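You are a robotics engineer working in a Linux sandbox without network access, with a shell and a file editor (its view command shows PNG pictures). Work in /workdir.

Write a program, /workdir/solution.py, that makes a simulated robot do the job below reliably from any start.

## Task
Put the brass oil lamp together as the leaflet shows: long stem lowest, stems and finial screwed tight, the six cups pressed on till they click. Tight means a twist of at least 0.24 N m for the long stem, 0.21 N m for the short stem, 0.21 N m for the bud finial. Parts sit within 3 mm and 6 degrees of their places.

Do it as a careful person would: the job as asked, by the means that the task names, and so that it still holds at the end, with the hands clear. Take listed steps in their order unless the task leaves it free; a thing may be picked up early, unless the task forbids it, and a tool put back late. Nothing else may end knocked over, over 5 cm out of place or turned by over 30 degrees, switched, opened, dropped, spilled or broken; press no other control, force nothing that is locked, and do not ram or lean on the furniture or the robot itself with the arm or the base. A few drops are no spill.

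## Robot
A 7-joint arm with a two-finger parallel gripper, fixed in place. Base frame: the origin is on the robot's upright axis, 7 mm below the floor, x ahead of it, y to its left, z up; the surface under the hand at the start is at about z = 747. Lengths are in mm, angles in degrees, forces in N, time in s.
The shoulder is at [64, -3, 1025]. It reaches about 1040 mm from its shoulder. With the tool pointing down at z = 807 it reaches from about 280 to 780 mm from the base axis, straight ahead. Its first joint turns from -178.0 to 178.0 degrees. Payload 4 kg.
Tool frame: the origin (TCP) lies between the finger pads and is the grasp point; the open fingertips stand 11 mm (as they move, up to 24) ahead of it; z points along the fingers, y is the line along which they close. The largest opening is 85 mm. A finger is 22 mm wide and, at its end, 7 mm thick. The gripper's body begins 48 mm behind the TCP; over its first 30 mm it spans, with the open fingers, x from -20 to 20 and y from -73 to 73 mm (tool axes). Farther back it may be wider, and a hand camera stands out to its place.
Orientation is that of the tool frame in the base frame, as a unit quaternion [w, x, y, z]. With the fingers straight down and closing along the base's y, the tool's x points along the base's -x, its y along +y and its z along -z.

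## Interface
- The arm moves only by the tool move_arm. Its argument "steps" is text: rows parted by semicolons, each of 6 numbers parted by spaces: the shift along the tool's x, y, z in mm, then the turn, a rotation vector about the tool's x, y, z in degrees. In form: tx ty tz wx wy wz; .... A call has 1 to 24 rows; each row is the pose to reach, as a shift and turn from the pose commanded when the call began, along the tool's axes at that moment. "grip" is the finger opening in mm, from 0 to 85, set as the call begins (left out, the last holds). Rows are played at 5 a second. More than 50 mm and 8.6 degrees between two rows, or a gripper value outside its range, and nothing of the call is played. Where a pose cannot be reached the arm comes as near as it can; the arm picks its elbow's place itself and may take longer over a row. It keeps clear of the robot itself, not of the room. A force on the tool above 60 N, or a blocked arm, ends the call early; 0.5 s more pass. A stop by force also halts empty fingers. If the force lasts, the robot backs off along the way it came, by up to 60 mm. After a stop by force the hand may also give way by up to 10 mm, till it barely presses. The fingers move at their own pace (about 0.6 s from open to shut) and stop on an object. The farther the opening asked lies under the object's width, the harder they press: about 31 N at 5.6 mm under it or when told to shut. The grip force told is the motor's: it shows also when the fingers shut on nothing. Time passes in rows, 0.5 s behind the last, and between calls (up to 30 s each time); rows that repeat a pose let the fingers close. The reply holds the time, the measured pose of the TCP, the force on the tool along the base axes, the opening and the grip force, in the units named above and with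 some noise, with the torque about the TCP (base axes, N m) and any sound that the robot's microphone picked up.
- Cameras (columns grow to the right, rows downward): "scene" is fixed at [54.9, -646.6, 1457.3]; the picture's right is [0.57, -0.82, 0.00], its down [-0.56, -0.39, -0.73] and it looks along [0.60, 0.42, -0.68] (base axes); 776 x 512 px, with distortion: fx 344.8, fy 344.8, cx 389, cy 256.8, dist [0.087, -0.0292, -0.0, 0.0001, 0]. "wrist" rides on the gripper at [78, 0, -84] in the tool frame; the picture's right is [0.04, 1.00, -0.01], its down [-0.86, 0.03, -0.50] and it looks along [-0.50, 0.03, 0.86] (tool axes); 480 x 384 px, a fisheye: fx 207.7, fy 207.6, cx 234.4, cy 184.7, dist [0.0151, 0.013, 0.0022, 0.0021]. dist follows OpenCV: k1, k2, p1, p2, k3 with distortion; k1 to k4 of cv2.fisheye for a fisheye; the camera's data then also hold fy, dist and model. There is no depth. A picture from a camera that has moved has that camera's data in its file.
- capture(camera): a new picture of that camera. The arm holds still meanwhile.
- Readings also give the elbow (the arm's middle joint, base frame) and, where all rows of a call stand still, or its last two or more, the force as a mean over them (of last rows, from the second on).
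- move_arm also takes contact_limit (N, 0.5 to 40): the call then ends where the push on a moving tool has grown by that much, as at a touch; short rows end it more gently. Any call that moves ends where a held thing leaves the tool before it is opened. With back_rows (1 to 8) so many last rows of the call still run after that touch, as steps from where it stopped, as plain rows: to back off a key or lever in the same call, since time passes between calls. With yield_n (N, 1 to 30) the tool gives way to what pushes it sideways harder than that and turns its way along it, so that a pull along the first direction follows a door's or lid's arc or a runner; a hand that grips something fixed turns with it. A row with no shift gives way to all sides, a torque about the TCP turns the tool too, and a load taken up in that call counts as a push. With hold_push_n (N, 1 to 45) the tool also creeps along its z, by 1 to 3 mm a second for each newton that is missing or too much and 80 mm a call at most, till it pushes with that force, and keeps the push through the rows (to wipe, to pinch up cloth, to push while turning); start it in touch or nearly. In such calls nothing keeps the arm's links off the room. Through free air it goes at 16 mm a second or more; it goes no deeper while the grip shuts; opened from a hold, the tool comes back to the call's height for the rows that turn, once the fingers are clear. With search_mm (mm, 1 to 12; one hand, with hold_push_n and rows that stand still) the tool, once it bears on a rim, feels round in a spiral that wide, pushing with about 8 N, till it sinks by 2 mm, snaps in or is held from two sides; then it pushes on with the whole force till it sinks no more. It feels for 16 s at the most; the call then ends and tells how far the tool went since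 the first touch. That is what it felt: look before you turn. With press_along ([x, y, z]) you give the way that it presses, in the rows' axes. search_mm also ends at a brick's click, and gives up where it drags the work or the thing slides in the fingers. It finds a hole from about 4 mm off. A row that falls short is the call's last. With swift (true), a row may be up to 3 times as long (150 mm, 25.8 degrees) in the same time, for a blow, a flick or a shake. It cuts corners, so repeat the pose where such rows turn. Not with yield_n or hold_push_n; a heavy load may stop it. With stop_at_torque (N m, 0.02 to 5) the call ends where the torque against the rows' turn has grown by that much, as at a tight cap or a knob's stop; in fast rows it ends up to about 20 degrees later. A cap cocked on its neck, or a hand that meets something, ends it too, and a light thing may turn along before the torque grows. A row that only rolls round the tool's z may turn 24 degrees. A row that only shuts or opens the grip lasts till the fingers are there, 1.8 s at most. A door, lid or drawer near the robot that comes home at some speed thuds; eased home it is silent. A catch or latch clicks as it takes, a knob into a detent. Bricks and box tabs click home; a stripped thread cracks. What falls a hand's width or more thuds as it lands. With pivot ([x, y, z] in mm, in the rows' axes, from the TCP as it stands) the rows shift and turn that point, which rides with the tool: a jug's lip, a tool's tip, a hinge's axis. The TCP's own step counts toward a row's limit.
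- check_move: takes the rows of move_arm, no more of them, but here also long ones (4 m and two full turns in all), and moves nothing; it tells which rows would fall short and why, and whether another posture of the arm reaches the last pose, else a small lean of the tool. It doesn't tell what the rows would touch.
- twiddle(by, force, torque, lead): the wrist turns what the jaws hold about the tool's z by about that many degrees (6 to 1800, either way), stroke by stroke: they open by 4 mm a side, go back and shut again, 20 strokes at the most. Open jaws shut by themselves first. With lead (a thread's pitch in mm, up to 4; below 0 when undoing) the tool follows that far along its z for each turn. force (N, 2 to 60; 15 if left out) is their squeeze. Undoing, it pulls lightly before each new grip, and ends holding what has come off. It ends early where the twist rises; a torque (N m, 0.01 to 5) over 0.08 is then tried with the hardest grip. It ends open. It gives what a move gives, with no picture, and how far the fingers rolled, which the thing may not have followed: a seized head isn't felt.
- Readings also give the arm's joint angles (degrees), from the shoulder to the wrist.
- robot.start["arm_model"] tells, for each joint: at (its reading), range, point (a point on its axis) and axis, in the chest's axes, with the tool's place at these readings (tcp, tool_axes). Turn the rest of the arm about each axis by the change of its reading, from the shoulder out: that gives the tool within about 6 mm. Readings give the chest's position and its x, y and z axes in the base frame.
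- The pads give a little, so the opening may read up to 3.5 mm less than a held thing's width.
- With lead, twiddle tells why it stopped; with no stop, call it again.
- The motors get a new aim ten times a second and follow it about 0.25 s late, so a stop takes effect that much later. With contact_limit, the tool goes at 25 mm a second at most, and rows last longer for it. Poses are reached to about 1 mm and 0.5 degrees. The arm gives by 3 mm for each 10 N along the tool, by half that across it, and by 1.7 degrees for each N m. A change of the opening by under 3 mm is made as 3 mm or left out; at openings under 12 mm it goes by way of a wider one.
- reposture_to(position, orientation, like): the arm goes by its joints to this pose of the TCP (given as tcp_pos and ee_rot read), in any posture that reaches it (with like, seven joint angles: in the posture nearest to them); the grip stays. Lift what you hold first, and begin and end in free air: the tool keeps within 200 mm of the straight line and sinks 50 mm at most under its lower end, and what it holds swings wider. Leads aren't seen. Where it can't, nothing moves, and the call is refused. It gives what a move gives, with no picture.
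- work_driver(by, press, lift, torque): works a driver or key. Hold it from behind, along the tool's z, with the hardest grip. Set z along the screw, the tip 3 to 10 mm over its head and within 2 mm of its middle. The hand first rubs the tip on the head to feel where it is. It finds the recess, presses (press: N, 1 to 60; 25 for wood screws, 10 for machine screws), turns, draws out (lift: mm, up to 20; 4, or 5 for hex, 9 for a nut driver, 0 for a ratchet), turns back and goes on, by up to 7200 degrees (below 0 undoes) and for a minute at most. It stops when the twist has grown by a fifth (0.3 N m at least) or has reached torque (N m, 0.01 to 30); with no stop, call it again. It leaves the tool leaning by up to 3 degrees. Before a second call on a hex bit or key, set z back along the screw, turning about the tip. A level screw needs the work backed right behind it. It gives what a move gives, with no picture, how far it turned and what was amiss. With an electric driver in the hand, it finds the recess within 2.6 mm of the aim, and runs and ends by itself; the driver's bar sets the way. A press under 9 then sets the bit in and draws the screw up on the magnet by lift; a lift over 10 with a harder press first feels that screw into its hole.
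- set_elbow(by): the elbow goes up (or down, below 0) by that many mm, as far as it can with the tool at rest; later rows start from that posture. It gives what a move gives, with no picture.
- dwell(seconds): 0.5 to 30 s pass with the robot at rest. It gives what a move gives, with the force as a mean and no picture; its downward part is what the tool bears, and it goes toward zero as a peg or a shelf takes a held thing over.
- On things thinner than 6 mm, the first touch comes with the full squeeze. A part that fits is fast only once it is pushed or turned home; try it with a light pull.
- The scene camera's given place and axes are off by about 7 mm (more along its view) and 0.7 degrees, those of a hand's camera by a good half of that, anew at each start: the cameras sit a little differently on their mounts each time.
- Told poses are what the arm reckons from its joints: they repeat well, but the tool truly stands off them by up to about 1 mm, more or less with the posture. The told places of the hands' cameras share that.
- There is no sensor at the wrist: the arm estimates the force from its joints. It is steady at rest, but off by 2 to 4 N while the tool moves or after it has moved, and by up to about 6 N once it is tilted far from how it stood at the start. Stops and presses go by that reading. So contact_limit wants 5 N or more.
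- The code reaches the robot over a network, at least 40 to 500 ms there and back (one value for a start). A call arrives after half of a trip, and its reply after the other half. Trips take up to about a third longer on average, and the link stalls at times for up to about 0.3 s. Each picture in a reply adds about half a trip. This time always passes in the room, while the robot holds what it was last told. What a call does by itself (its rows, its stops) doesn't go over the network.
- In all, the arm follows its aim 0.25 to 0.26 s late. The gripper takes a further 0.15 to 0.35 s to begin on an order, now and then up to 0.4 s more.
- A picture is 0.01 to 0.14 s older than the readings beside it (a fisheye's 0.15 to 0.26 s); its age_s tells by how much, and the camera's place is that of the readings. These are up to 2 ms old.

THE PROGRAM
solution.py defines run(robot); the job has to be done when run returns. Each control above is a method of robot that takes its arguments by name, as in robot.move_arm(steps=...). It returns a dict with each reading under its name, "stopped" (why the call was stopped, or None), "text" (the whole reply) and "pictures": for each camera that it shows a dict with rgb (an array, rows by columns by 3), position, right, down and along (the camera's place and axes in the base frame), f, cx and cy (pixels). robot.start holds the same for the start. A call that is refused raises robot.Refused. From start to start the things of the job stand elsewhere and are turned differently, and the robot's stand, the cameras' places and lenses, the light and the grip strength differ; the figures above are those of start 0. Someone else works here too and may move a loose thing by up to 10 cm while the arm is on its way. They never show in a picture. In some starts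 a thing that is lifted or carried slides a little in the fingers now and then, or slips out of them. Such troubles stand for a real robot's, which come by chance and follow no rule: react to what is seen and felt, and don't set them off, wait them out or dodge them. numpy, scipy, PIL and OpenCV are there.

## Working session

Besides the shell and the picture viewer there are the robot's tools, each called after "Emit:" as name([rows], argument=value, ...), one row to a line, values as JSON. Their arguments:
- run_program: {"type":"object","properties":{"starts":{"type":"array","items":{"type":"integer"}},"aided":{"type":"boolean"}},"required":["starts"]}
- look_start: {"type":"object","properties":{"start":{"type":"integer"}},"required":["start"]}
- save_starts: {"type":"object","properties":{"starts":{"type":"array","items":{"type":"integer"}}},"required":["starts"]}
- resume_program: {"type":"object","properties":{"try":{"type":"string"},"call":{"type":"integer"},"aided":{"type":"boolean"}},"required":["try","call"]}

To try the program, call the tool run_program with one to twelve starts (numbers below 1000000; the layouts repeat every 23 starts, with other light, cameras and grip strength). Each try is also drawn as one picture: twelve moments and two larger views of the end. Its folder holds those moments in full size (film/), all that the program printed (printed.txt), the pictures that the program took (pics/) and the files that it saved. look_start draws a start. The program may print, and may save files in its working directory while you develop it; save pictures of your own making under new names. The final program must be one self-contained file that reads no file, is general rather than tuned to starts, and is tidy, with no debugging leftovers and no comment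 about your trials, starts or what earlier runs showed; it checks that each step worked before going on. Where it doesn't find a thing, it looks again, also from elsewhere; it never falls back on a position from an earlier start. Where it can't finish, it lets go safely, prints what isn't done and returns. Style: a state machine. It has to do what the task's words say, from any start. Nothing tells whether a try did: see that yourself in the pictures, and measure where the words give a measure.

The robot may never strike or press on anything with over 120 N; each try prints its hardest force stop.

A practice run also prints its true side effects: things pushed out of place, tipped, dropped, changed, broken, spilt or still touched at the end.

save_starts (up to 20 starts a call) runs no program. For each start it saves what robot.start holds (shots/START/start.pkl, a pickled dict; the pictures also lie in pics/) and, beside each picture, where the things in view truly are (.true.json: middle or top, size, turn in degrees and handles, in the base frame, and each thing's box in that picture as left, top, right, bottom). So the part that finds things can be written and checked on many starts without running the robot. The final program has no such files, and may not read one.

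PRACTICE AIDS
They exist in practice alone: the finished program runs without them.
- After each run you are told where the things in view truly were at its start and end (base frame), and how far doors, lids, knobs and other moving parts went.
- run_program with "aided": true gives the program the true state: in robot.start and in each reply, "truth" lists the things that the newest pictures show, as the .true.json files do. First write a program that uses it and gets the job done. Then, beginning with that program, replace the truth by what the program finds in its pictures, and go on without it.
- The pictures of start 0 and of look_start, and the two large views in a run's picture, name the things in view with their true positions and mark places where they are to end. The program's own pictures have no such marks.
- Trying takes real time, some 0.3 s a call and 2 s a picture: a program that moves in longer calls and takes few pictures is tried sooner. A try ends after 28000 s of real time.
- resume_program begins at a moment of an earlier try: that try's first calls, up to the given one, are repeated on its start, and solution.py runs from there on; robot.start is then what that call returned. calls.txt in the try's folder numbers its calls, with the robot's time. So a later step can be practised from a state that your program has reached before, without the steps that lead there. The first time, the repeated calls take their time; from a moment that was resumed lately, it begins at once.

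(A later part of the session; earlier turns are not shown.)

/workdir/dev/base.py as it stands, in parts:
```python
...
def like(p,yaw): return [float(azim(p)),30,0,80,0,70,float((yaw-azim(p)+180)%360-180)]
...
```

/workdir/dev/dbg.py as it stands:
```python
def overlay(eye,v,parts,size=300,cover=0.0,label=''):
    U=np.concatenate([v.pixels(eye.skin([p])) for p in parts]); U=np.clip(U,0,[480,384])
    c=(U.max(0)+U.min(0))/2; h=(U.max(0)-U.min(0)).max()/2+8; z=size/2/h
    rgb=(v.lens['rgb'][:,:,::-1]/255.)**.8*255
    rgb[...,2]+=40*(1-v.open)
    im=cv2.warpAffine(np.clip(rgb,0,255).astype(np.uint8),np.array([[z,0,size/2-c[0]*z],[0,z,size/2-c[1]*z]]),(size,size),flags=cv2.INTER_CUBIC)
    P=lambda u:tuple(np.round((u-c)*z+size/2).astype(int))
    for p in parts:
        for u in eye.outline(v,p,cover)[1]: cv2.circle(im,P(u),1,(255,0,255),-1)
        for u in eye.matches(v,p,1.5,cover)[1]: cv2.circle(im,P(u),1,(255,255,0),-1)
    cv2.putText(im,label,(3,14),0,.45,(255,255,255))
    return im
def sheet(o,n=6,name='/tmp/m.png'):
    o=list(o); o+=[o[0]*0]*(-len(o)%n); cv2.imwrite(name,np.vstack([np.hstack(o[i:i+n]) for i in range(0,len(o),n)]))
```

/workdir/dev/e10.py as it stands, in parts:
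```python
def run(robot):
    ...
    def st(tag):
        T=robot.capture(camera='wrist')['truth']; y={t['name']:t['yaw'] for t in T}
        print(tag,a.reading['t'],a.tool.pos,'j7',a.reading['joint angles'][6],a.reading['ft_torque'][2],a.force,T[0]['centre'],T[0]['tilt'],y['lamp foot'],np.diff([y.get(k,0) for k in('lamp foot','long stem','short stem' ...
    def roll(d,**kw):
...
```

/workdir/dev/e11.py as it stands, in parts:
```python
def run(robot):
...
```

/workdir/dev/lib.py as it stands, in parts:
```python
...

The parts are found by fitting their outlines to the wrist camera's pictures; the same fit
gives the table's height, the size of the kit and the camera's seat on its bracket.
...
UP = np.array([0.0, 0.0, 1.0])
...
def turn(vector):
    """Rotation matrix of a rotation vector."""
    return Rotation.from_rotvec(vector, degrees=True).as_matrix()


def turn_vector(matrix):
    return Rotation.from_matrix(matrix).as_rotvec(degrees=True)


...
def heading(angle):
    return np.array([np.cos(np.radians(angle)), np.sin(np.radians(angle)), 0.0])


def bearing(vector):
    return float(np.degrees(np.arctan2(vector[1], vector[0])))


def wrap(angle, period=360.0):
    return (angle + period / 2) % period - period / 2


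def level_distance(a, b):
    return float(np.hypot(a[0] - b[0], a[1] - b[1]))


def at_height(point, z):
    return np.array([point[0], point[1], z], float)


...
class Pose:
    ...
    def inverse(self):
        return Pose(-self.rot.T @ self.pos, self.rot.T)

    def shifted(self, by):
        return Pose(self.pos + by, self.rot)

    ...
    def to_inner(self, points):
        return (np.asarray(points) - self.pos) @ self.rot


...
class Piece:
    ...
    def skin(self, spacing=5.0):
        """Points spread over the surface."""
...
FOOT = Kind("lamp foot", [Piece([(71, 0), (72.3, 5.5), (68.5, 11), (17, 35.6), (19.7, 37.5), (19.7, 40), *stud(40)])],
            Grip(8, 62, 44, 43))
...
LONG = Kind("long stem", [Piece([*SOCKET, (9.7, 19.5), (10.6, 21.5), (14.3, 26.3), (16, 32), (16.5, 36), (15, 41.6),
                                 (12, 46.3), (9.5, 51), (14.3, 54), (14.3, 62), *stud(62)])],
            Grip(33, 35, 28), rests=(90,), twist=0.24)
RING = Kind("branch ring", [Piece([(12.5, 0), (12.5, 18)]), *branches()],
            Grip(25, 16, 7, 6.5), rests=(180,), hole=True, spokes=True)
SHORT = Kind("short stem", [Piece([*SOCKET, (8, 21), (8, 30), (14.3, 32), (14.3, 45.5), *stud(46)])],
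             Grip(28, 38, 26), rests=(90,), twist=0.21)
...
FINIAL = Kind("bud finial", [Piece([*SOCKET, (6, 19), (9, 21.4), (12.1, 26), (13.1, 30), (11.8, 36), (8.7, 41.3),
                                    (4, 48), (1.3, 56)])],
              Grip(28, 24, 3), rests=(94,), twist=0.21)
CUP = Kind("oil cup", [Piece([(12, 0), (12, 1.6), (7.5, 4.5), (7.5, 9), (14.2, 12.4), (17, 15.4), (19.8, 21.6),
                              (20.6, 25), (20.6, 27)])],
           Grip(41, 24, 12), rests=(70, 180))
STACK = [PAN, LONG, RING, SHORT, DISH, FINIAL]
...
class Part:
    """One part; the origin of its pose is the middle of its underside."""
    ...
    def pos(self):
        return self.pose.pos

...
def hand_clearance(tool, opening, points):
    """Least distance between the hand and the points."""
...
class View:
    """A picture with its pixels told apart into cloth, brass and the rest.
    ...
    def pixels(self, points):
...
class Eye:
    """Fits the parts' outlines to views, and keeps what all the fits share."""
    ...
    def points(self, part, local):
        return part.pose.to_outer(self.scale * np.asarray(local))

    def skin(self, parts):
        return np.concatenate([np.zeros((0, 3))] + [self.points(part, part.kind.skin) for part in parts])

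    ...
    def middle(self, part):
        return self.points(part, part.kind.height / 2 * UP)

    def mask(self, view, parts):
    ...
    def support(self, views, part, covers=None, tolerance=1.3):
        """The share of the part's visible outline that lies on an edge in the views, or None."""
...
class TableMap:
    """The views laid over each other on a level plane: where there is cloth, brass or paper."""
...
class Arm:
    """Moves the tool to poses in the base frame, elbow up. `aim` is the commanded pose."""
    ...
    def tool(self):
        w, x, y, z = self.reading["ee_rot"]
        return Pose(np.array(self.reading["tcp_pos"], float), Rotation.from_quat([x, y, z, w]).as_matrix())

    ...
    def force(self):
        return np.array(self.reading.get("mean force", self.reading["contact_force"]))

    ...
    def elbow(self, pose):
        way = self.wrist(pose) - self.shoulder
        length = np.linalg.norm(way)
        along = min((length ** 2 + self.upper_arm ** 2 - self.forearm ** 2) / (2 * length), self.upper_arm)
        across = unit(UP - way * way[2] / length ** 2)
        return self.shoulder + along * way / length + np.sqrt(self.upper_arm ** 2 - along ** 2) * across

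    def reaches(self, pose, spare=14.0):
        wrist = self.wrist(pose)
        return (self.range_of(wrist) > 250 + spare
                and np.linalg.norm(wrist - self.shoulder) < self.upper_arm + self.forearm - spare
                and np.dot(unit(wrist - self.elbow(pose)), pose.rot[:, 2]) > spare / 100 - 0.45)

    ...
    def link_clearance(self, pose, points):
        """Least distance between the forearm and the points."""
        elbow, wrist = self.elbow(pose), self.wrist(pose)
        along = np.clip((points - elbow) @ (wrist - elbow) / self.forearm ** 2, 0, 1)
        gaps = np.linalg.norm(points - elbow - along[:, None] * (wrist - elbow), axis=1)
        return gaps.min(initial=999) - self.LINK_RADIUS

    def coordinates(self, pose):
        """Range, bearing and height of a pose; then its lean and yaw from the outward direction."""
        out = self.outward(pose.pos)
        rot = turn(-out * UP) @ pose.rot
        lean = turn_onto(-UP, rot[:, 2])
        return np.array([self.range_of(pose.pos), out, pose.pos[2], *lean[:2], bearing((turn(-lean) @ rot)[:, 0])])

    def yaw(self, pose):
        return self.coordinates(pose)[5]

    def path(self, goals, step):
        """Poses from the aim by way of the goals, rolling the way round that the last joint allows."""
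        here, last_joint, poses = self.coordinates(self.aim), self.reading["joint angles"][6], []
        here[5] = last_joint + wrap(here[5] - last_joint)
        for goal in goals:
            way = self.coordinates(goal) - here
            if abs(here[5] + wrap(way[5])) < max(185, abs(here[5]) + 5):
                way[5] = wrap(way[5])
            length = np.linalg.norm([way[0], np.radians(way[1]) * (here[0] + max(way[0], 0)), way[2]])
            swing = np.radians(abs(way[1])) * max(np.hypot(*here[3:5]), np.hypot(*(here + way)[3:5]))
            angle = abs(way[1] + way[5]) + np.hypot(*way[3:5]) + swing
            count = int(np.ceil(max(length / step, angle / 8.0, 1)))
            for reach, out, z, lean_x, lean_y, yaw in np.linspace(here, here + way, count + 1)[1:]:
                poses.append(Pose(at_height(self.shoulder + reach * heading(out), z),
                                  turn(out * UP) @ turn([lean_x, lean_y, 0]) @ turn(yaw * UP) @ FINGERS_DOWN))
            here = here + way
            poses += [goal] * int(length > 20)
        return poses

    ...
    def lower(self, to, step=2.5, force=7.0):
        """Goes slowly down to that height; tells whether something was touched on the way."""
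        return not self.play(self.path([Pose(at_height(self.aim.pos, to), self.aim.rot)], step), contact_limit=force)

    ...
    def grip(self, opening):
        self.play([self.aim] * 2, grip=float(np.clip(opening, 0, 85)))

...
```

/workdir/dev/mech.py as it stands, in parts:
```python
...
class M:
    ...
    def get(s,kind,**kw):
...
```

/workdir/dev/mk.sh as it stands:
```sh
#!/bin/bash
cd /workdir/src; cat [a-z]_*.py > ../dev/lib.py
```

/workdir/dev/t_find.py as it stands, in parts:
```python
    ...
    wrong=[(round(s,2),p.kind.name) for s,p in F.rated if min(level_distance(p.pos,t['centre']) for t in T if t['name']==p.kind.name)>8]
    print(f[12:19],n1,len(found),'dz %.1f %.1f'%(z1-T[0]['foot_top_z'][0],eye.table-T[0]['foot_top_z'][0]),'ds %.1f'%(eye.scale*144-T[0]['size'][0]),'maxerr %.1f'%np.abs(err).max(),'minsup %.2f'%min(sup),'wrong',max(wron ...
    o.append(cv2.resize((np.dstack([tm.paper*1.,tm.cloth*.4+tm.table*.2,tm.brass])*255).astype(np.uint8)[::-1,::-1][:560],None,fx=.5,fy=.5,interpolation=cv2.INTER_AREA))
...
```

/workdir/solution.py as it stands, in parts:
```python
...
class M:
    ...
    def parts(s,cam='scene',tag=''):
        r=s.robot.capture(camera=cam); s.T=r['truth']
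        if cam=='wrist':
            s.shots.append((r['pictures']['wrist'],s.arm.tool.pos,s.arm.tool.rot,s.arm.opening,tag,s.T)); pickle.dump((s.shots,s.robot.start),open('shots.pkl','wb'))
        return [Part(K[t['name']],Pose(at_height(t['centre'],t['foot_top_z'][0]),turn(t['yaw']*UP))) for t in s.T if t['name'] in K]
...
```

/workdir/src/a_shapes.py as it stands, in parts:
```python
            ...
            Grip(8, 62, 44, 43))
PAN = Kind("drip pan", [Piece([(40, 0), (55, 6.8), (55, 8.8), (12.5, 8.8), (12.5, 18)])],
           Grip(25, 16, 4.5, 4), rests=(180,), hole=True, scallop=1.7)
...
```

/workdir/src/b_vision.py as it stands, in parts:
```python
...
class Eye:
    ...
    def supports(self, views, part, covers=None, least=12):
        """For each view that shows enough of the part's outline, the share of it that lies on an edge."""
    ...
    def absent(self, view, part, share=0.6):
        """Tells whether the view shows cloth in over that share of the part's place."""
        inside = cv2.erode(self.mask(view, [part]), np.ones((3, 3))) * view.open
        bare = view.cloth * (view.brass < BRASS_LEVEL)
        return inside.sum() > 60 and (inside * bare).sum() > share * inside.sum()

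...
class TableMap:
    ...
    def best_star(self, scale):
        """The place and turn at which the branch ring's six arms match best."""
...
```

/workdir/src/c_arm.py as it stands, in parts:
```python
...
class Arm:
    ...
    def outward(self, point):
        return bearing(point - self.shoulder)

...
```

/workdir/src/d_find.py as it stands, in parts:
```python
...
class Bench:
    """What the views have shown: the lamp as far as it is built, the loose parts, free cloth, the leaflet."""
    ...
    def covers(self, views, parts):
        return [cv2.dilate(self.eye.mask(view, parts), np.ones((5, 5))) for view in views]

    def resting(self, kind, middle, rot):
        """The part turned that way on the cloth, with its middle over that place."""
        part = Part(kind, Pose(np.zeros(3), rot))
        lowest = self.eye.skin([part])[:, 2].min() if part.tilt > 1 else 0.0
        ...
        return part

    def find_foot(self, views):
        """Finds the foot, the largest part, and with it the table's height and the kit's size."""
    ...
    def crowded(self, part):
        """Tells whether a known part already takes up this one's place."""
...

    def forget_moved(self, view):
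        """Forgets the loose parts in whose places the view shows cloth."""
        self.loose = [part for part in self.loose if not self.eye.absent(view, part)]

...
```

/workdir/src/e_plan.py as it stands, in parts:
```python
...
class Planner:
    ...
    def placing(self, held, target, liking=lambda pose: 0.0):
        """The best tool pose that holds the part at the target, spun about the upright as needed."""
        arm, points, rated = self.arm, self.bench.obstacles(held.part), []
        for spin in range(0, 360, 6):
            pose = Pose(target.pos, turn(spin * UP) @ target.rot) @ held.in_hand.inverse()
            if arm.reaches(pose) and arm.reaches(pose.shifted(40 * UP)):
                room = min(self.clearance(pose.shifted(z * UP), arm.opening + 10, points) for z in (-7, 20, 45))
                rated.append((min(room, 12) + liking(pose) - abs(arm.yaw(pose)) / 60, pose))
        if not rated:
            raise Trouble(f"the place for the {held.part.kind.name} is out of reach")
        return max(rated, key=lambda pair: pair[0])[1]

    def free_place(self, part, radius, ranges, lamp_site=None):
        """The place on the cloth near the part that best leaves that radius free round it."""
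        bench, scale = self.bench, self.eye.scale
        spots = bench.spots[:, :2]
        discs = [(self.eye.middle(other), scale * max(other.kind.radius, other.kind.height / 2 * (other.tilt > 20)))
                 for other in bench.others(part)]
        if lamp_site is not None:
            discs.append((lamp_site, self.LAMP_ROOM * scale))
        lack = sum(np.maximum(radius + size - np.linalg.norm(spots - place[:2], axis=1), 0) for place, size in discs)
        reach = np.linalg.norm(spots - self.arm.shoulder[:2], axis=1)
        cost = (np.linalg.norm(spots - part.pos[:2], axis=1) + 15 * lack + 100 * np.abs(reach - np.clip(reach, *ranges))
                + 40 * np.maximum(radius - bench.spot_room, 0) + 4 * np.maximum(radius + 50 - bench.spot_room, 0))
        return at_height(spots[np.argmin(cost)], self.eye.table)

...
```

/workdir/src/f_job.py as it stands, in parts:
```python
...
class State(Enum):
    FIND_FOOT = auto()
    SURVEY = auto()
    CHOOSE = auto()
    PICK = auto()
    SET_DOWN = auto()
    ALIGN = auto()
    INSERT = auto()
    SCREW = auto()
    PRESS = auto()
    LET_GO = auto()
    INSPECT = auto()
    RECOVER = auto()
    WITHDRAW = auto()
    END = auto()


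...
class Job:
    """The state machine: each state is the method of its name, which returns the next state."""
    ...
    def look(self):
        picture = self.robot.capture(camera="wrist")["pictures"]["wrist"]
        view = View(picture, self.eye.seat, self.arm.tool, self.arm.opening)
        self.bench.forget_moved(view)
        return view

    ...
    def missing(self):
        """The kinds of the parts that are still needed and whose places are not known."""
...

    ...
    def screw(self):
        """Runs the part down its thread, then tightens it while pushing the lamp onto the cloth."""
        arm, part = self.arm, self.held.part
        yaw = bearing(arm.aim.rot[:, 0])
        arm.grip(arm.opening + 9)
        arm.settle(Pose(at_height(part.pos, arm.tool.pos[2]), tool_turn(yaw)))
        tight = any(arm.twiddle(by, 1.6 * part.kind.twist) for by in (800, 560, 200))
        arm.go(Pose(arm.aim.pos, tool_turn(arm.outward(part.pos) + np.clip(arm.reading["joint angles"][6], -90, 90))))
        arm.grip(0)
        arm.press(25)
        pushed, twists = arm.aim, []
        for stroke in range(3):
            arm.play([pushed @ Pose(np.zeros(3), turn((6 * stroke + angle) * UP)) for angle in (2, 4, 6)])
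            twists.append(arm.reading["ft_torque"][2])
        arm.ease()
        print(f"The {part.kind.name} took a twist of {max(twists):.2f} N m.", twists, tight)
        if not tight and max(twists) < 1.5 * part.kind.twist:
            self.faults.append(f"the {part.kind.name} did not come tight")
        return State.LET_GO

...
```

```bash
cd /workdir; cat > dev/fake.py <<'E'
import sys,pickle,json,glob,time
from lib import *
np.set_printoptions(precision=1, suppress=True, linewidth=200)
cv2.setNumThreads(1)
K={k.name:k for k in STACK+[FOOT,CUP]}
class Fake:
    class Refused(Exception): pass
    def __init__(s,n,drop=None):
        st=pickle.load(open(f'/workdir/shots/{n}/start.pkl','rb')); s.start=st
        T=json.load(open(glob.glob(f'/workdir/shots/{n}/pics/*scene*.true.json')[0]))
        if isinstance(T,dict): T=T.get('things',T)
        s.z0=T[0]['foot_top_z'][0]; s.eye=Eye(s.z0); s.sc=s.eye.shared[7]=T[0]['size'][0]/144
        s.P=[Part(K[t['name']],Pose(at_height(t['centre'],s.z0),turn(t['yaw']*UP))) for t in T if t['name'] in K]
        s.arm=Arm(s); s.cmd=s.tool=s.arm.tool; s.op=85.; s.held=None; s.t=0; s.f=0; s.j7=st['joint angles'][6]
        w=s.lens=st['pictures']['wrist']; s.v=View(w,np.zeros(6)); s.mount=s.tool.inverse()@s.v.told
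        ch=TableMap([View(st['pictures']['scene'],np.zeros(6))],s.z0); c=cv2.findContours(ch.table.astype(np.uint8),0,1)[0][0][::4,0]
        s.edge=ch.grid[c[:,1],c[:,0]]; s.on=[s.P[0]]; s.minroom=(99,''); s.drop=drop or {}; s.rng=np.random.default_rng(n); s.calls=0; s.pics=0
    def floor(s,p):
        if p.tilt<3 and p.kind is CUP:
            r=[q for q in s.on if q.kind is RING]
            for a in range(0,360,60) if r else ():
                d=level_distance(s.eye.points(r[0],66*heading(a)),p.pos)
                if d<12: return r[0].pos[2]+(5.5*s.sc+1 if d<2 else 13.5*s.sc)
        elif p.tilt<3 and p.kind is not FOOT and level_distance(p.pos,s.P[0].pos)<14:
            top=s.eye.top([q for q in s.on if not q.kind.hole][-1])[2]
            return top if level_distance(p.pos,s.P[0].pos)>2 else top-28*s.sc if p.kind.hole else top-10*s.sc+4.4
        return s.z0+(p.pos[2]-s.eye.skin([p])[:,2].min() if p.tilt>3 else 0)
    def reply(s,stop=None,text=''):
        x,y,z,w=Rotation.from_matrix(s.tool.rot).as_quat(); s.calls+=1; s.t+=.7
        return {'t':s.t,'tcp_pos':s.tool.pos,'ee_rot':[w,x,y,z],'opening':s.op,'contact_force':[0,0,s.f],'ft_torque':[0,0,.5],'grasp_force':97 if s.held else 0,'joint angles':[0]*6+[s.j7],'elbow':s.arm.elbow(s.tool),'stopped':stop,'text':text+'\n'+(stop or '')}
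    def move_arm(s,steps,grip=None,contact_limit=None):
        if grip is not None:
            s.t+=.6
            if s.held and grip>s.op:
                p=s.held[0]; s.held=None
                if p.pos[2]-s.floor(p)>3 and p not in s.on: print('!! released in air',p.kind.name)
                if s.eye.skin([p])[:,2].min()>s.z0+20 and p not in s.on: s.on.append(p)
            if not s.held:
                o=s.op; s.op=grip
                for p in s.P:
                    g=s.tool.to_inner(s.eye.points(p,p.kind.grip.height*UP)); w=p.kind.grip.width*s.sc
                    if grip<w<o+1 and abs(g[0])<9 and abs(g[1])<8 and -12<g[2]<26:
                        if p not in s.on: p.pose=p.pose.shifted(-g[1]*s.tool.rot[:,1])
                        s.held=(p,s.tool.inverse()@p.pose); s.op=w
        b=prev=s.cmd; rows=[np.array(r.split(),float) for r in steps.split(';')]; assert len(rows)<=24
        for r in rows:
            g=b@Pose(r[:3],turn(r[3:]))
            rv=turn_vector(prev.rot.T@g.rot)
            assert np.linalg.norm(g.pos-prev.pos)<=50 and (np.linalg.norm(rv)<=8.6),(g.pos-prev.pos,rv)
            prev=s.cmd=s.tool=g; s.t+=.2; s.f=0; s.j7+=wrap(s.arm.yaw(g)-s.j7)
            if abs(s.j7)>200: print('!! j7',s.j7)
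            if not s.arm.reaches(g,0): print('!! reach',s.arm.coordinates(g))
            O=[p for p in s.P if not(s.held and p is s.held[0])]
            room=min((hand_clearance(g,s.op,s.eye.skin([p])),p.kind.name+' hand %.0f'%s.t) for p in O); s.minroom=min(s.minroom,room,(s.arm.link_clearance(g,s.eye.skin(O)),'link'))
            if s.held:
                p,h=s.held; z=p.pos[2]; p.pose=g@h; pen=(z if p in s.on and p.kind is not FOOT else s.floor(p))-p.pos[2]
                if s.drop.get(p.kind) and p.pos[2]>s.z0+90 and min(level_distance(p.pos,q.pos)-q.kind.radius for q in O)>50:
                    B=Bench(s.eye); p.pose=B.resting(p.kind,p.pos,turn(s.drop[p.kind].pop()*heading(s.rng.uniform(0,360)))).pose; s.held=None; s.op=0; s.cmd=s.tool
                    return s.reply('the held thing left the tool')
                if pen>0:
                    s.tool=g.shifted(pen*UP); p.pose=s.tool@h; s.f=2*pen
                    if contact_limit and s.f>contact_limit: s.cmd=s.tool; s.f=0; return s.reply("changed by as much as was asked; on the row's line")
        return s.reply(text='heard: snap' if s.f>30 else '')
    def twiddle(s,by,torque,lead):
        s.t+=by/14
        if by==800: return s.reply()
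        p=s.on[-1]; p.pose=p.pose.shifted(-4.4*UP); s.cmd=s.tool=s.tool.shifted(-4.4*UP); return s.reply('rose to the torque asked')
    def dwell(s,seconds): s.t+=seconds; return s.reply()
    def reposture_to(s,position,orientation,like):
        w,x,y,z=orientation; s.cmd=s.tool=Pose(np.array(position),Rotation.from_quat([x,y,z,w]).as_matrix()); s.j7=like[6]; return s.reply()
    def capture(s,camera):
        s.pics+=1
        if camera=='scene': return s.start
        c=s.v.told=s.tool@s.mount; im=np.zeros((384,480,3),np.float32); im[:]=(90,70,70)
        cv2.fillPoly(im,[np.round(s.v.pixels(s.edge)).astype(np.int32)],(60,95,70))
        big=dict(s.lens,f=s.lens['f']*3,fy=s.lens['fy']*3,cx=s.lens['cx']*3+1,cy=s.lens['cy']*3+1); s.v.lens=big; s.v.open=np.zeros((384*3,480*3))
        m=cv2.GaussianBlur(cv2.resize(s.eye.mask(s.v,s.P),(480,384),interpolation=cv2.INTER_AREA),(0,0),.6)[...,None]
        im=im*(1-m)+m*[140,105,40]
        return {'pictures':{'wrist':dict(s.lens,rgb=im.astype(np.uint8),position=c.pos,right=c.rot[:,0],down=c.rot[:,1],along=c.rot[:,2])}}
if __name__=='__main__':
    V='-v' in sys.argv
    for n in [int(a) for a in sys.argv[1:] if a[0]!='-']:
        r=Fake(n,{CUP:[70,180,70],LONG:[90],SHORT:[90],FINIAL:[94]} if '-d' in sys.argv else None); j=Job(r); t0=time.time(); log=[]
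        for st in State:
            if st is not State.END:
                def wrapf(f,st=st):
                    def g():
                        t1=time.time(); o=f(); log.append(st.name)
                        if len(log)>400: raise SystemExit('loop')
                        if V: print('%4.0f'%r.t,st.name,j.target and j.target.kind.name,'cpu %.1f'%(time.time()-t1),j.arm.coordinates(j.arm.aim))
                        return o
                    return g
                setattr(j,st.name.lower(),wrapf(getattr(j,st.name.lower())))
        j.run(); print(n,'t %.0f'%r.t,'calls',r.calls,'pics',r.pics,'cpu %.0f'%(time.time()-t0),'on',len(r.on),'setdowns',log.count('SET_DOWN'),'surveys',log.count('SURVEY'),'room %.1f %s'%r.minroom,'site',j.lamp_site,flush=True)
E
dev/mk.sh; cd dev; export OMP_NUM_THREADS=1 OPENBLAS_NUM_THREADS=1; timeout 500 python3 fake.py -v 17 2>&1 | tail -110 | cut -c1-150
```

```text
  34 FIND_FOOT None cpu 8.9 [625.8   8.5 881.5   0.    0.  124. ]
  34 CHOOSE None cpu 0.0 [625.8   8.5 881.5   0.    0.  124. ]
  86 SURVEY None cpu 18.7 [400.   -3.6 989.   -0.  -12.    0. ]
  86 CHOOSE lamp foot cpu 0.0 [400.   -3.6 989.   -0.  -12.    0. ]
  95 PICK lamp foot cpu 0.8 [630.9  12.4 840.1   0.   -0.    0. ]
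 105 SET_DOWN lamp foot cpu 0.4 [458.9 -20.4 855.1   0.    0.    2.9]
 105 CHOOSE drip pan cpu 0.3 [458.9 -20.4 855.1   0.    0.    2.9]
 115 PICK drip pan cpu 0.5 [514.3  30.7 802.5   0.   -0.    0. ]
 123 ALIGN drip pan cpu 0.5 [458.9 -20.4 846.7   0.   -0.    0.8]
 127 INSERT drip pan cpu 0.0 [458.9 -20.4 815.3   0.   -0.    0.8]
 130 LET_GO drip pan cpu 0.0 [458.9 -20.4 845.8   0.    0.    0.8]
 130 CHOOSE long stem cpu 0.4 [458.9 -20.4 845.8   0.    0.    0.8]
 140 PICK long stem cpu 0.6 [698.2  -9.7 824.1   0.    0.    0. ]
 148 ALIGN long stem cpu 0.6 [458.9 -20.4 868.3   0.    0.    2. ]
 150 INSERT long stem cpu 0.0 [458.9 -20.4 858.3   0.    0.    2. ]
The long stem took a twist of 0.50 N m. [0.5, 0.5, 0.5] True
 262 SCREW long stem cpu 0.1 [457.2 -20.4 853.9   0.    0.  -16. ]
 267 LET_GO long stem cpu 0.1 [418.9 -20.4 933.6   0.    0.    0. ]
No branch ring was found.
 267 CHOOSE long stem cpu 0.0 [418.9 -20.4 933.6   0.    0.    0. ]
 270 WITHDRAW long stem cpu 0.1 [400.   12.4 978.6  -0.  -12.   -0. ]
Not done: the branch ring is not on; the short stem is not on; the crown dish is not on; the bud finial is not on; 6 of the cups are not on
17 t 270 calls 80 pics 43 cpu 32 on 3 setdowns 1 surveys 1 room -3.3 drip pan hand 127 site [ 489.9 -160.   749. ]
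```

```bash
cd /workdir; python3 - <<'E'
s=open('dev/fake.py').read()
a=s.index("        ch=TableMap"); b=s.index("s.on=[s.P[0]]")
s=s[:a]+"""        az=s.arm.outward(s.P[0].pos); C=[(-370,-620),(430,-620),(430,620),(-370,620),(-370,-620)]
        s.edge=np.array([s.P[0].pos+u*heading(az)+v*heading(az+90) for i in range(4) for u,v in np.linspace(C[i],C[i+1],30)]); """+s[b:]
open('dev/fake.py','w').write(s)
s=open('src/a_shapes.py').read()
s=s.replace('(55, 8.8), (12.5, 8.8), (12.5, 18)','(55, 8.8), (40, 2.5), (12.5, 2.5), (12.5, 18)')
open('src/a_shapes.py','w').write(s)
E
dev/mk.sh; cd dev; export OMP_NUM_THREADS=1 OPENBLAS_NUM_THREADS=1; timeout 500 python3 fake.py -v 17 2>&1 | grep -v CHOOSE| tail -70 | cut -c1-150
```

```text
  34 FIND_FOOT None cpu 9.0 [626.5   8.5 880.7   0.    0.  124. ]
  86 SURVEY None cpu 14.4 [400.   -3.6 989.   -0.  -12.    0. ]
  95 PICK lamp foot cpu 0.8 [630.9  12.4 840.1   0.   -0.    0. ]
 105 SET_DOWN lamp foot cpu 0.4 [458.9 -20.4 855.2   0.   -0.    2.9]
 115 PICK drip pan cpu 0.5 [514.3  30.7 802.5   0.   -0.    0. ]
 123 ALIGN drip pan cpu 0.5 [458.9 -20.4 846.7   0.   -0.    0.8]
 127 INSERT drip pan cpu 0.0 [458.9 -20.4 815.3   0.   -0.    0.8]
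 130 LET_GO drip pan cpu 0.0 [458.9 -20.4 845.8   0.   -0.    0.8]
 140 PICK long stem cpu 0.6 [698.2  -9.7 824.2   0.   -0.   -0. ]
 148 ALIGN long stem cpu 0.6 [458.9 -20.4 868.3   0.   -0.    2. ]
 150 INSERT long stem cpu 0.0 [458.9 -20.4 858.3   0.   -0.    2. ]
The long stem took a twist of 0.50 N m. [0.5, 0.5, 0.5] True
 262 SCREW long stem cpu 0.1 [457.2 -20.4 853.9   0.   -0.  -16. ]
 267 LET_GO long stem cpu 0.1 [418.9 -20.4 933.6   0.   -0.    0. ]
No branch ring was found.
 270 WITHDRAW long stem cpu 0.1 [400.   12.4 978.6   0.  -12.    0. ]
Not done: the branch ring is not on; the short stem is not on; the crown dish is not on; the bud finial is not on; 6 of the cups are not on
17 t 270 calls 80 pics 43 cpu 28 on 3 setdowns 1 surveys 1 room -0.0 lamp foot hand 126 site [ 489.9 -160.   749. ]
```

```bash
cd /workdir/dev; cat > t1.py <<'E'
from fake import *
exec(open('dbg.py').read())
r=Fake(17); j=Job(r); VV=[]
f=j.look
def look(): VV.append(f()); return VV[-1]
j.look=look; j.find_foot(); print([k.name for k in j.missing()], j.eye.shared)
tm=TableMap(VV,j.eye.table+8,j.bench.covers(VV,[j.bench.lamp])); print(tm.best_star(j.eye.scale)); p=r.P[2]; print(p.pos, j.eye.supports(VV,p), j.bench.crowded(p))
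o=[overlay(j.eye,v,[p]) for v in VV[2:5]]
o.append(cv2.resize((np.dstack([tm.paper*1.,tm.cloth*.4+tm.table*.2,tm.brass])*255).astype(np.uint8)[::-1,::-1],(300,300),interpolation=cv2.INTER_AREA))
sheet(o,4)
E
python3 t1.py
```

```text
['branch ring', 'short stem', 'bud finial'] [  0.    0.   -0.    0.   -0.   -0.  749.    0.9   0.2]
(array([822.5, 335. , 757. ]), 40)
[825. 339. 749.] [np.float64(0.0), np.float64(0.0), np.float64(0.0), np.float64(0.42857142857142855), np.float64(0.0), np.float64(0.09838472834067548), np.float64(0.0), np.float64(0.782258064516129), np.float64(0.9716535433070866), np.float64(0.9300699300699301), np.float64(0.9895678092399404), np.float64(0.9120879120879121)] False
```

View /tmp/m.png

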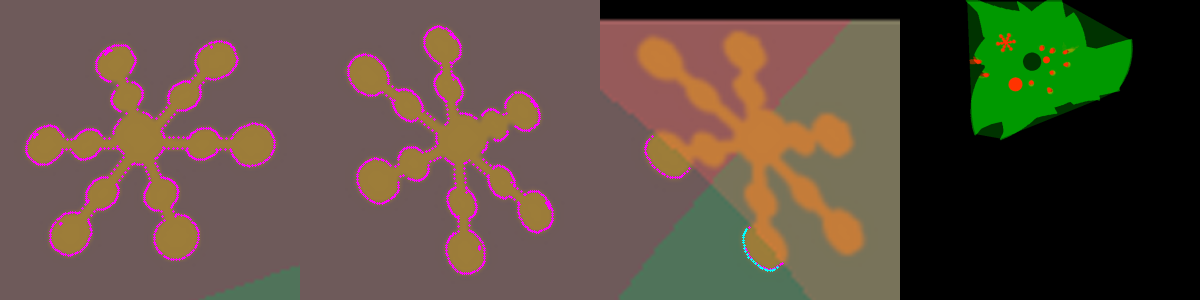

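```bash
cd /workdir/dev; sed -i 's/        c=s.v.told=s.tool@s.mount;/        s.v.lens=s.lens; c=s.v.told=s.tool@s.mount;/' fake.py; export OMP_NUM_THREADS=1 OPENBLAS_NUM_THREADS=1; timeout 500 python3 fake.py -v 17 2>&1 | grep -v 'CHOOSE\|LET_GO\|INSERT'| tail -70 | cut -c1-150
```

```text
  34 FIND_FOOT None cpu 9.2 [626.2   8.5 881.    0.    0.  124. ]
  46 PICK oil cup cpu 1.0 [605.6 -11.6 808.3   0.    0.    0. ]
  53 SET_DOWN oil cup cpu 0.7 [625.3  -7.4 816.5   0.    0.    1.7]
  64 SURVEY oil cup cpu 1.1 [599.9 -15.4 899.    0.   -0.   83.8]
  73 PICK lamp foot cpu 0.9 [630.9  12.4 840.2   0.   -0.   -0. ]
  84 SET_DOWN lamp foot cpu 0.4 [510.9 -23.1 855.2   0.   -0.   -0.5]
  93 PICK drip pan cpu 0.6 [514.3  30.7 802.6   0.   -0.    0. ]
 101 ALIGN drip pan cpu 0.5 [510.9 -23.1 846.7   0.   -0.    2.5]
 118 PICK long stem cpu 0.7 [698.2  -9.7 824.2   0.   -0.    0. ]
 127 ALIGN long stem cpu 0.6 [510.9 -23.1 868.3   0.   -0.    2. ]
The long stem took a twist of 0.50 N m. [0.5, 0.5, 0.5] True
 241 SCREW long stem cpu 0.1 [509.2 -23.1 854.    0.   -0.  -16. ]
 257 PICK branch ring cpu 0.5 [828.6  23.9 806.8   0.  -25.    0. ]
 265 SET_DOWN branch ring cpu 0.2 [651.   22.3 808.    0.7 -25.    1.6]
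 295 SURVEY branch ring cpu 2.7 [400.   12.4 989.    0.  -12.   -0. ]
 304 PICK branch ring cpu 0.5 [659.3  22.3 804.9  -0.    0.    0. ]
 312 ALIGN branch ring cpu 0.7 [510.9 -23.1 924.6  -0.    0.   -0.2]
 329 PICK oil cup cpu 0.6 [713.6   5.1 808.    0.  -12.    0. ]
 337 SET_DOWN oil cup cpu 0.4 [656.9   9.6 816.5   0.3 -12.    1.5]
 348 SURVEY oil cup cpu 1.4 [695.1   1.9 899.   -0.   -0.   83.2]
 359 PICK short stem cpu 0.2 [820.4  41.7 821.5   0.  -25.    0. ]
 369 SET_DOWN short stem cpu 0.3 [646.5  41.3 860.8   0.2 -25.    0.5]
 399 SURVEY short stem cpu 3.6 [400.   12.4 989.   -0.  -12.    0. ]
 410 PICK short stem cpu 0.4 [651.9  41.3 822.7  -0.    0.    0. ]
 419 ALIGN short stem cpu 0.9 [510.9 -23.1 942.3  -0.    0.   -2.8]
The short stem took a twist of 0.50 N m. [0.5, 0.5, 0.5] True
 533 SCREW short stem cpu 0.1 [509.1 -23.1 928.   -0.    0.  -20.8]
 548 PICK crown dish cpu 1.0 [629.7   2.4 797.2  -0.    0.    0. ]
 557 ALIGN crown dish cpu 1.0 [510.9 -23.1 977.2  -0.    0.    2. ]
 578 PICK bud finial cpu 0.4 [708.   43.6 801.    0.    0.    0. ]
 589 ALIGN bud finial cpu 1.0 [510.9 -23.1 981.   -0.    0.    1.5]
The bud finial took a twist of 0.50 N m. [0.5, 0.5, 0.5] True
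 704 SCREW bud finial cpu 0.1 [509.2 -23.1 966.7  -0.    0.  -16.5]
 718 PICK oil cup cpu 1.4 [625.2  -7.4 808.3  -0.    0.   -0. ]
 728 ALIGN oil cup cpu 1.2 [571.1 -21.4 914.2  -0.    0.   42.3]
 735 PRESS oil cup cpu 0.1 [569.  -21.4 909.4  -0.    0.   42.3]
 748 PICK oil cup cpu 1.5 [532.3  -1.4 808.3  -0.    0.    0. ]
 756 ALIGN oil cup cpu 1.3 [557.  -27.6 914.2   0.    0.  -68.8]
 763 PRESS oil cup cpu 0.1 [554.9 -27.6 909.4  -0.    0.  -68.8]
 778 PICK oil cup cpu 1.2 [402.1   0.7 808.3  -0.    0.   -0. ]
 787 ALIGN oil cup cpu 1.2 [530.  -16.5 914.2  -0.    0.  100.9]
 794 PRESS oil cup cpu 0.0 [527.9 -16.5 909.4  -0.    0.  100.9]
 807 PICK oil cup cpu 0.6 [694.2  -1.1 808.3  -0.    0.    0. ]
 816 ALIGN oil cup cpu 1.4 [ 498.8  -30.   914.2    0.    -0.  -129.1]
 823 PRESS oil cup cpu 0.1 [ 496.7  -30.   909.4    0.    -0.  -129.1]
 841 PICK oil cup cpu 0.9 [479.3  17.1 808.3   0.    0.   -0. ]
 854 ALIGN oil cup cpu 1.4 [468.5 -17.7 914.2  -0.    0.  157.7]
 861 PRESS oil cup cpu 0.1 [466.4 -17.7 909.4  -0.    0.  157.7]
 875 PICK oil cup cpu 0.5 [659.3   9.6 808.3  -0.    0.   -0. ]
 884 ALIGN oil cup cpu 1.5 [450.6 -25.2 914.2  -0.    0.  -16.9]
 890 PRESS oil cup cpu 0.0 [449.2 -25.2 909.4  -0.    0.  -16.9]
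 898 INSPECT oil cup cpu 1.2 [ 486.6   -8.8 1037.4   -0.     0.    -0. ]
 901 WITHDRAW oil cup cpu 0.0 [ 400.    12.4 1082.4   -0.   -12.    -0. ]
The lamp is put together.
17 t 901 calls 293 pics 95 cpu 79 on 13 setdowns 5 surveys 4 room -3.7 crown dish hand 700 site [ 529.7 -200.1  749. ]
```

```bash
cd /workdir; ls runs/019_start7/pics | head -4; cat runs/019_start7/pics/*wrist.json | head -c 700; df -h . | tail -1; python3 - <<'E'
s=open('src/f_job.py').read()
s=s.replace('''        self.bench.forget_moved(view)
''','''        self.bench.forget_moved(view, self.held and self.held.part)
''')
open('src/f_job.py','w').write(s)
s=open('src/d_find.py').read()
s=s.replace('def forget_moved(self, view):','def forget_moved(self, view, held):').replace('if not self.eye.absent(view, part)]','if part is held or not self.eye.absent(view, part)]')
open('src/d_find.py','w').write(s)
s=open('src/e_plan.py').read()
s=s.replace('liking(pose) - abs(arm.yaw(pose)) / 60','liking(pose) - abs(arm.yaw(pose)) / 150').replace('15 * lack','30 * lack')
open('src/e_plan.py','w').write(s)
s=open('dev/fake.py').read()
s=s.replace("room=min((hand_clearance(g,","room=(99,'') if s.held and s.held[0].pos[2]-s.floor(s.held[0])<6 else min((hand_clearance(g,")
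open('dev/fake.py','w').write(s)
E
cat > dev/log.py <<'E'


import pickle,time
np.set_printoptions(precision=1, suppress=True, linewidth=200)
def run(robot):
    j=Job(robot); L=open('log.txt','w'); shots=[]; last={}
    def say(*a): print('%6.1f'%j.arm.reading['t'],*a,file=L,flush=True)
    cap=robot.capture
    class R:
        Refused=robot.Refused
        def capture(s,camera): r=cap(camera=camera); last['T']=r.get('truth'); return r
    j.robot=R(); P=lambda p:(p.pos,p.rot)
    def err(part,pose=None):
        T=[t for t in last['T'] or [] if t['name']==part.kind.name.replace('lamp foot','lamp').replace('lamp','lamp foot')]
        if not T: return ''
        p=Part(part.kind,pose or part.pose); c=j.eye.middle(p) if part.kind.name!='lamp' else p.pos+34*j.eye.scale*UP
        t=min(T,key=lambda t:np.linalg.norm(c-t['centre'])); s=f"err(tool) {(c-t['centre'])@j.arm.tool.rot} tilt {t['tilt']}"
        if part.kind.name=='lamp' and j.free_pegs: s+=' yaw err %s'%[round(wrap(bearing(p.pose.rot@j.free_pegs[0])-t['yaw'],60),1) for t in last['T'] if t['name']=='branch ring']
        return s
    look=j.look
    def look2():
        v=look(); b=j.bench
        shots.append(dict(png=cv2.imencode('.png',v.lens['rgb'])[1],lens={k:x for k,x in v.lens.items() if k!='rgb'},tool=P(v.tool),opening=j.arm.opening,state=last['s'],T=last['T'],shared=j.eye.shared.copy(),t=j.arm.reading['t'],
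            held=j.held and (j.held.part.kind.name,P(j.held.in_hand)),target=j.target and (j.target.kind.name,P(j.target.pose)),loose=[(p.kind.name,P(p.pose)) for p in b.loose],lamp=b.lamp and (P(b.lamp.pose),[(q.profile[1:-1],P(q.pose)) for q in b.lamp.kind.pieces],b.lamp.kind.spokes)))
        return v
    j.look=look2
    fol=j.bench.follow
    def fol2(views,part,*a,**k):
        p0=part.pos; r=fol(views,part,*a,**k); say('   follow #%d'%(len(shots)-1),part.kind.name,r,'moved',part.pos-p0,'sup %.2f'%j.eye.support(views,part),err(part)); return r
    j.bench.follow=fol2
    ch=j.check_hold
    def ch2(*a):
        e=err(j.held.part,j.arm.tool@j.held.in_hand); r=ch(*a); say('   hold #%d'%(len(shots)-1),np.array(r),e); return r
    j.check_hold=ch2
    lo=j.arm.lower
    def lo2(to,**k): r=lo(to,**k); say('   lower',r,j.arm.tool.pos,'above %.1f'%(j.arm.tool.pos[2]-to),j.arm.force); return r
    j.arm.lower=lo2
    pr=j.arm.press
    def pr2(*a,**k): p0=j.arm.tool.pos; r=pr(*a,**k); say('   press',j.arm.tool.pos-p0,'aim',j.arm.aim.pos-p0,'F',j.arm.force); return r
    j.arm.press=pr2
    pl=j.arm.play
    def pl2(*a,**k):
        try: return pl(*a,**k)
        finally:
            h=[l for l in j.arm.reading['text'].split('\n') if l.startswith('heard')]
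            if h: say('   ',h,j.arm.tool.pos)
    j.arm.play=pl2
    tw=j.arm.twiddle
    def tw2(*a): r=tw(*a); say('   twiddle',r,j.arm.reading.get('fingers rolled'),j.arm.reading['stopped'],j.arm.tool.pos); return r
    j.arm.twiddle=tw2
    for st in State:
        if st is not State.END:
            def wrapf(f,st=st):
                def g():
                    last['s']=st.name
                    try: o=f()
                    except Exception as e: say(st.name,'TROUBLE',e,j.arm.tool.pos,'open',j.arm.opening); raise
                    if st is State.CHOOSE: say('==',j.target and j.target.kind.name,j.fitting,o.name)
                    else: say(st.name,j.arm.coordinates(j.arm.tool),'open',j.arm.opening,'j3,7',j.arm.reading['joint angles'][2::4])
                    if st in(State.FIND_FOOT,State.SURVEY): say('   shared',np.round(j.eye.shared,3).tolist(),'missing',[k.name for k in j.missing()],'lying',[(p.kind.name,p.tilt,p.pos) for p in j.bench.loose if p.tilt>5],'site',j.lamp_site)
                    return o
                return g
            setattr(j,st.name.lower(),wrapf(getattr(j,st.name.lower())))
    try: j.run()
    finally: pickle.dump(shots,open('shots.pkl','wb'))
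E
dev/mk.sh; cat dev/lib.py dev/log.py > solution.py; cd dev; export OMP_NUM_THREADS=1 OPENBLAS_NUM_THREADS=1; (nohup python3 fake.py $(seq 0 22) > /tmp/fake1.txt 2>&1 &)
```

```text
000_scene.json
000_scene.png
000_wrist.json
000_wrist.png
{"position": [36.7, -440.4, 1127.2], "right": [-0.0329, 0.998, 0.0551], "down": [0.8832, 0.0032, 0.4689], "along": [0.4678, 0.0642, -0.8816], "f": 220.8, "cx": 228.1, "cy": 195.5, "fy": 220.7, "dist": [0.0039, 0.0261, 0.0023, 0.0023], "model": "fisheye", "age_s": 0.211}{"position": [294.2, -472.9, 883.8], "right": [-0.8746, -0.4818, 0.0547], "down": [-0.4044, 0.7868, 0.4663], "along": [-0.2677, 0.3857, -0.8829], "f": 220.8, "cx": 228.1, "cy": 195.5, "fy": 220.7, "dist": [0.0039, 0.0261, 0.0023, 0.0023], "model": "fisheye", "age_s": 0.216}{"position": [295.6, -473.0, 854.9], "right": [-0.8743, -0.4824, 0.0529], "down": [-0.4035, 0.783, 0.4733], "along": [-0.2698, 0.3925, -0.8794], "f": 220.8,/dev/vda        252G  1.9G   80G   3% /
```

Emit:
run_program(starts=[17,6], aided=true)

```text
start 17: the program ran to its end; ended at 912 s after 370 calls; force stops 0; side effects: oil tip on the floor; picture: runs/020_start17/film.png
truly, at the start (base frame, mm): lamp foot middle [676.0, 136.0, 782.0], turned -98.0 degrees; drip pan middle [502.0, 263.0, 758.0], turned -132.0 degrees; branch ring middle [825.0, 339.0, 758.0], turned -82.0 degrees; crown dish middle [689.0, 27.0, 758.0], turned -150.0 degrees; long stem middle [748.0, -118.0, 792.0], turned -62.0 degrees; short stem middle [676.0, 550.0, 784.0], turned -74.0 degrees; bud finial middle [573.0, 488.0, 776.0], turned -133.0 degrees; oil cup middle [518.0, 141.0, 762.0], turned -108.0 degrees; oil cup middle [592.0, -13.0, 762.0], turned -77.0 degrees; oil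 cup middle [462.0, 5.0, 762.0], turned -113.0 degrees; oil cup middle [773.0, 64.0, 762.0], turned -112.0 degrees; oil cup middle [754.0, -13.0, 762.0], turned -103.0 degrees; oil cup middle [653.0, -122.0, 762.0], turned -102.0 degrees
truly, at the end (base frame, mm): lamp foot middle [492.0, -170.0, 782.0], turned -167.0 degrees; drip pan middle [492.0, -169.0, 796.0], turned 143.0 degrees; branch ring middle [492.0, -169.0, 871.0], turned -136.0 degrees; crown dish middle [493.0, -169.0, 932.0], turned -178.0 degrees; long stem middle [492.0, -170.0, 847.0], turned 58.0 degrees; short stem middle [492.0, -170.0, 915.0], turned 34.0 degrees; oil cup middle [478.0, -109.0, 881.0], turned 8.0 degrees; oil cup middle [538.0, -126.0, 881.0], turned -4.0 degrees; oil cup middle [507.0, -230.0, 881.0], turned 143.0 degrees; oil cup middle [433.0, -152.0, 881.0], turned -99.0 degrees; oil cup middle [447.0, -212.0, 881.0], turned 94.0 degrees; oil cup middle [552.0, -187.0, 881.0], turned -80.0 degrees
The long stem took a twist of 0.77 N m. [0.34, 0.77, 0.32] True
The short stem took a twist of 0.91 N m. [0.61, 0.88, 0.91] True
The bud finial took a twist of 0.29 N m. [0.21, 0.29, 0.17] False
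Not done: the bud finial did not come tight

start 6: the program ran to its end; ended at 1173 s after 634 calls; force stops 0; side effects: none; picture: runs/020_start6/film.png
truly, at the start (base frame, mm): lamp foot middle [620.0, 376.0, 783.0], turned -84.0 degrees; drip pan middle [745.0, 591.0, 758.0], turned -82.0 degrees; branch ring middle [531.0, 528.0, 758.0], turned -38.0 degrees; crown dish middle [696.0, 234.0, 758.0], turned -104.0 degrees; long stem middle [431.0, 604.0, 794.0], turned -65.0 degrees; short stem middle [480.0, 615.0, 786.0], turned -37.0 degrees; bud finial middle [696.0, 84.0, 777.0], turned -115.0 degrees; oil cup middle [484.0, 301.0, 763.0], turned -116.0 degrees; oil cup middle [463.0, 123.0, 763.0], turned -101.0 degrees; oil cup middle [539.0, -13.0, 763.0], turned -76.0 degrees; oil cup middle [624.0, 218.0, 763.0], turned -104.0 degrees; oil cup middle [625.0, 84.0, 763.0], turned -79.0 degrees; oil cup middle [555.0, 161.0, 763.0], turned -82.0 degrees
truly, at the end (base frame, mm): lamp foot middle [342.0, 401.0, 783.0], turned -61.0 degrees; drip pan middle [342.0, 401.0, 798.0], turned -68.0 degrees; branch ring middle [601.0, 370.0, 758.0], turned -68.0 degrees; crown dish middle [696.0, 234.0, 758.0], turned -104.0 degrees; long stem middle [438.0, 560.0, 765.0], turned -68.0 degrees; short stem middle [480.0, 615.0, 786.0], turned -37.0 degrees; bud finial middle [696.0, 84.0, 777.0], turned -115.0 degrees; oil cup middle [484.0, 301.0, 763.0], turned -116.0 degrees; oil cup middle [463.0, 123.0, 763.0], turned -101.0 degrees; oil cup middle [539.0, -13.0, 763.0], turned -76.0 degrees; oil cup middle [624.0, 218.0, 763.0], turned -104.0 degrees; oil cup middle [625.0, 84.0, 763.0], turned -79.0 degrees; oil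 cup middle [555.0, 161.0, 763.0], turned -82.0 degrees
The long stem took a twist of 0.19 N m. [0.12, 0.07, 0.19] False
PICK: the branch ring is no longer in its place
INSERT: the branch ring is not where it should be in the fingers
INSERT: the branch ring is not where it should be in the fingers
INSERT: the branch ring is not where it should be in the fingers
INSERT: the branch ring is not where it should be in the fingers
INSERT: the branch ring is not where it should be in the fingers
INSERT: the branch ring is not where it should be in the fingers
INSERT: the branch ring is not where it should be in the fingers
INSERT: the branch ring is not where it should be in the fingers
INSERT: the branch ring is not where it should be in the fingers
INSERT: the branch ring is not where it should be in the fingers
INSERT: the branch ring is not where it should be in the fingers
INSERT: the branch ring is not where it should be in the fingers
INSERT: the branch ring is not where it should be in the fingers
INSERT: the branch ring is not where it should be in the fingers
INSERT: the branch ring is not where it should be in the fingers
INSERT: the branch ring is not where it should be in the fingers
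INSERT: the branch ring is not where it should be in the fingers
INSERT: the branch ring is not where it should be in the fingers
INSERT: the branch ring is not where it should be in the fingers
INSERT: the branch ring is not where it should be in the fingers
INSERT: the branch ring is not where it should be in the fingers
INSERT: the branch ring is not where it should be in the fingers
INSERT: the branch ring is not where it should be in the fingers
INSERT: the branch ring is not where it should be in the fingers
Not done: the branch ring is not on; the short stem is not on; the crown dish is not on; the bud finial is not on; the long stem did not come tight; 6 of the cups are not on
```

```bash
cd /workdir; grep -v 'took a twist\|put together' /tmp/fake1.txt | cut -c1-200 | tail -50
```

```text
0 t 810 calls 268 pics 71 cpu 81 on 13 setdowns 5 surveys 0 room 1.7 branch ring hand 274 site [499.6 249.9 747. ]
1 t 791 calls 252 pics 65 cpu 59 on 13 setdowns 3 surveys 0 room 1.9 branch ring hand 259 site [309.7 450.  741. ]
2 t 808 calls 268 pics 71 cpu 82 on 13 setdowns 5 surveys 0 room 1.5 branch ring hand 248 site [409.6 329.9 746. ]
3 t 781 calls 250 pics 65 cpu 72 on 13 setdowns 3 surveys 0 room 2.0 branch ring hand 258 site [429.5 260.1 744.1]
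4 t 803 calls 261 pics 68 cpu 67 on 13 setdowns 4 surveys 0 room 1.9 branch ring hand 275 site [309.7 420.  738. ]
5 t 833 calls 279 pics 74 cpu 73 on 13 setdowns 6 surveys 0 room 2.0 branch ring hand 297 site [379.6 339.9 735. ]
6 t 795 calls 260 pics 68 cpu 62 on 13 setdowns 4 surveys 0 room 1.8 branch ring hand 274 site [319.5 449.9 750. ]
7 t 855 calls 282 pics 74 cpu 65 on 13 setdowns 6 surveys 0 room 1.9 branch ring hand 295 site [569.7 -89.6 742.1]
8 t 840 calls 279 pics 74 cpu 73 on 13 setdowns 6 surveys 0 room 2.1 branch ring hand 293 site [379.5 409.9 743.1]
9 t 815 calls 270 pics 71 cpu 89 on 13 setdowns 5 surveys 0 room 2.2 drip pan hand 74 site [ 549.6 -180.1  731. ]
10 t 797 calls 259 pics 68 cpu 63 on 13 setdowns 4 surveys 0 room 2.4 branch ring hand 273 site [289.4 400.  743. ]
11 t 805 calls 261 pics 68 cpu 67 on 13 setdowns 4 surveys 0 room 2.3 branch ring hand 264 site [ -60.1 -499.6  733. ]
12 t 799 calls 260 pics 68 cpu 74 on 13 setdowns 4 surveys 0 room 1.7 branch ring hand 250 site [479.4 170.1 737. ]
13 t 831 calls 279 pics 74 cpu 73 on 13 setdowns 6 surveys 0 room 2.4 branch ring hand 312 site [539.7 180.1 744.1]
14 t 813 calls 270 pics 71 cpu 76 on 13 setdowns 5 surveys 0 room 2.2 branch ring hand 274 site [409.4 350.1 740. ]
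15 t 809 calls 259 pics 68 cpu 62 on 13 setdowns 4 surveys 0 room 1.8 branch ring hand 277 site [299.7 459.8 744. ]
16 t 799 calls 261 pics 68 cpu 68 on 13 setdowns 4 surveys 0 room 1.7 branch ring hand 248 site [359.6 329.8 748. ]
17 t 797 calls 259 pics 68 cpu 70 on 13 setdowns 4 surveys 0 room 1.7 branch ring hand 235 site [ 529.7 -220.1  749. ]
```

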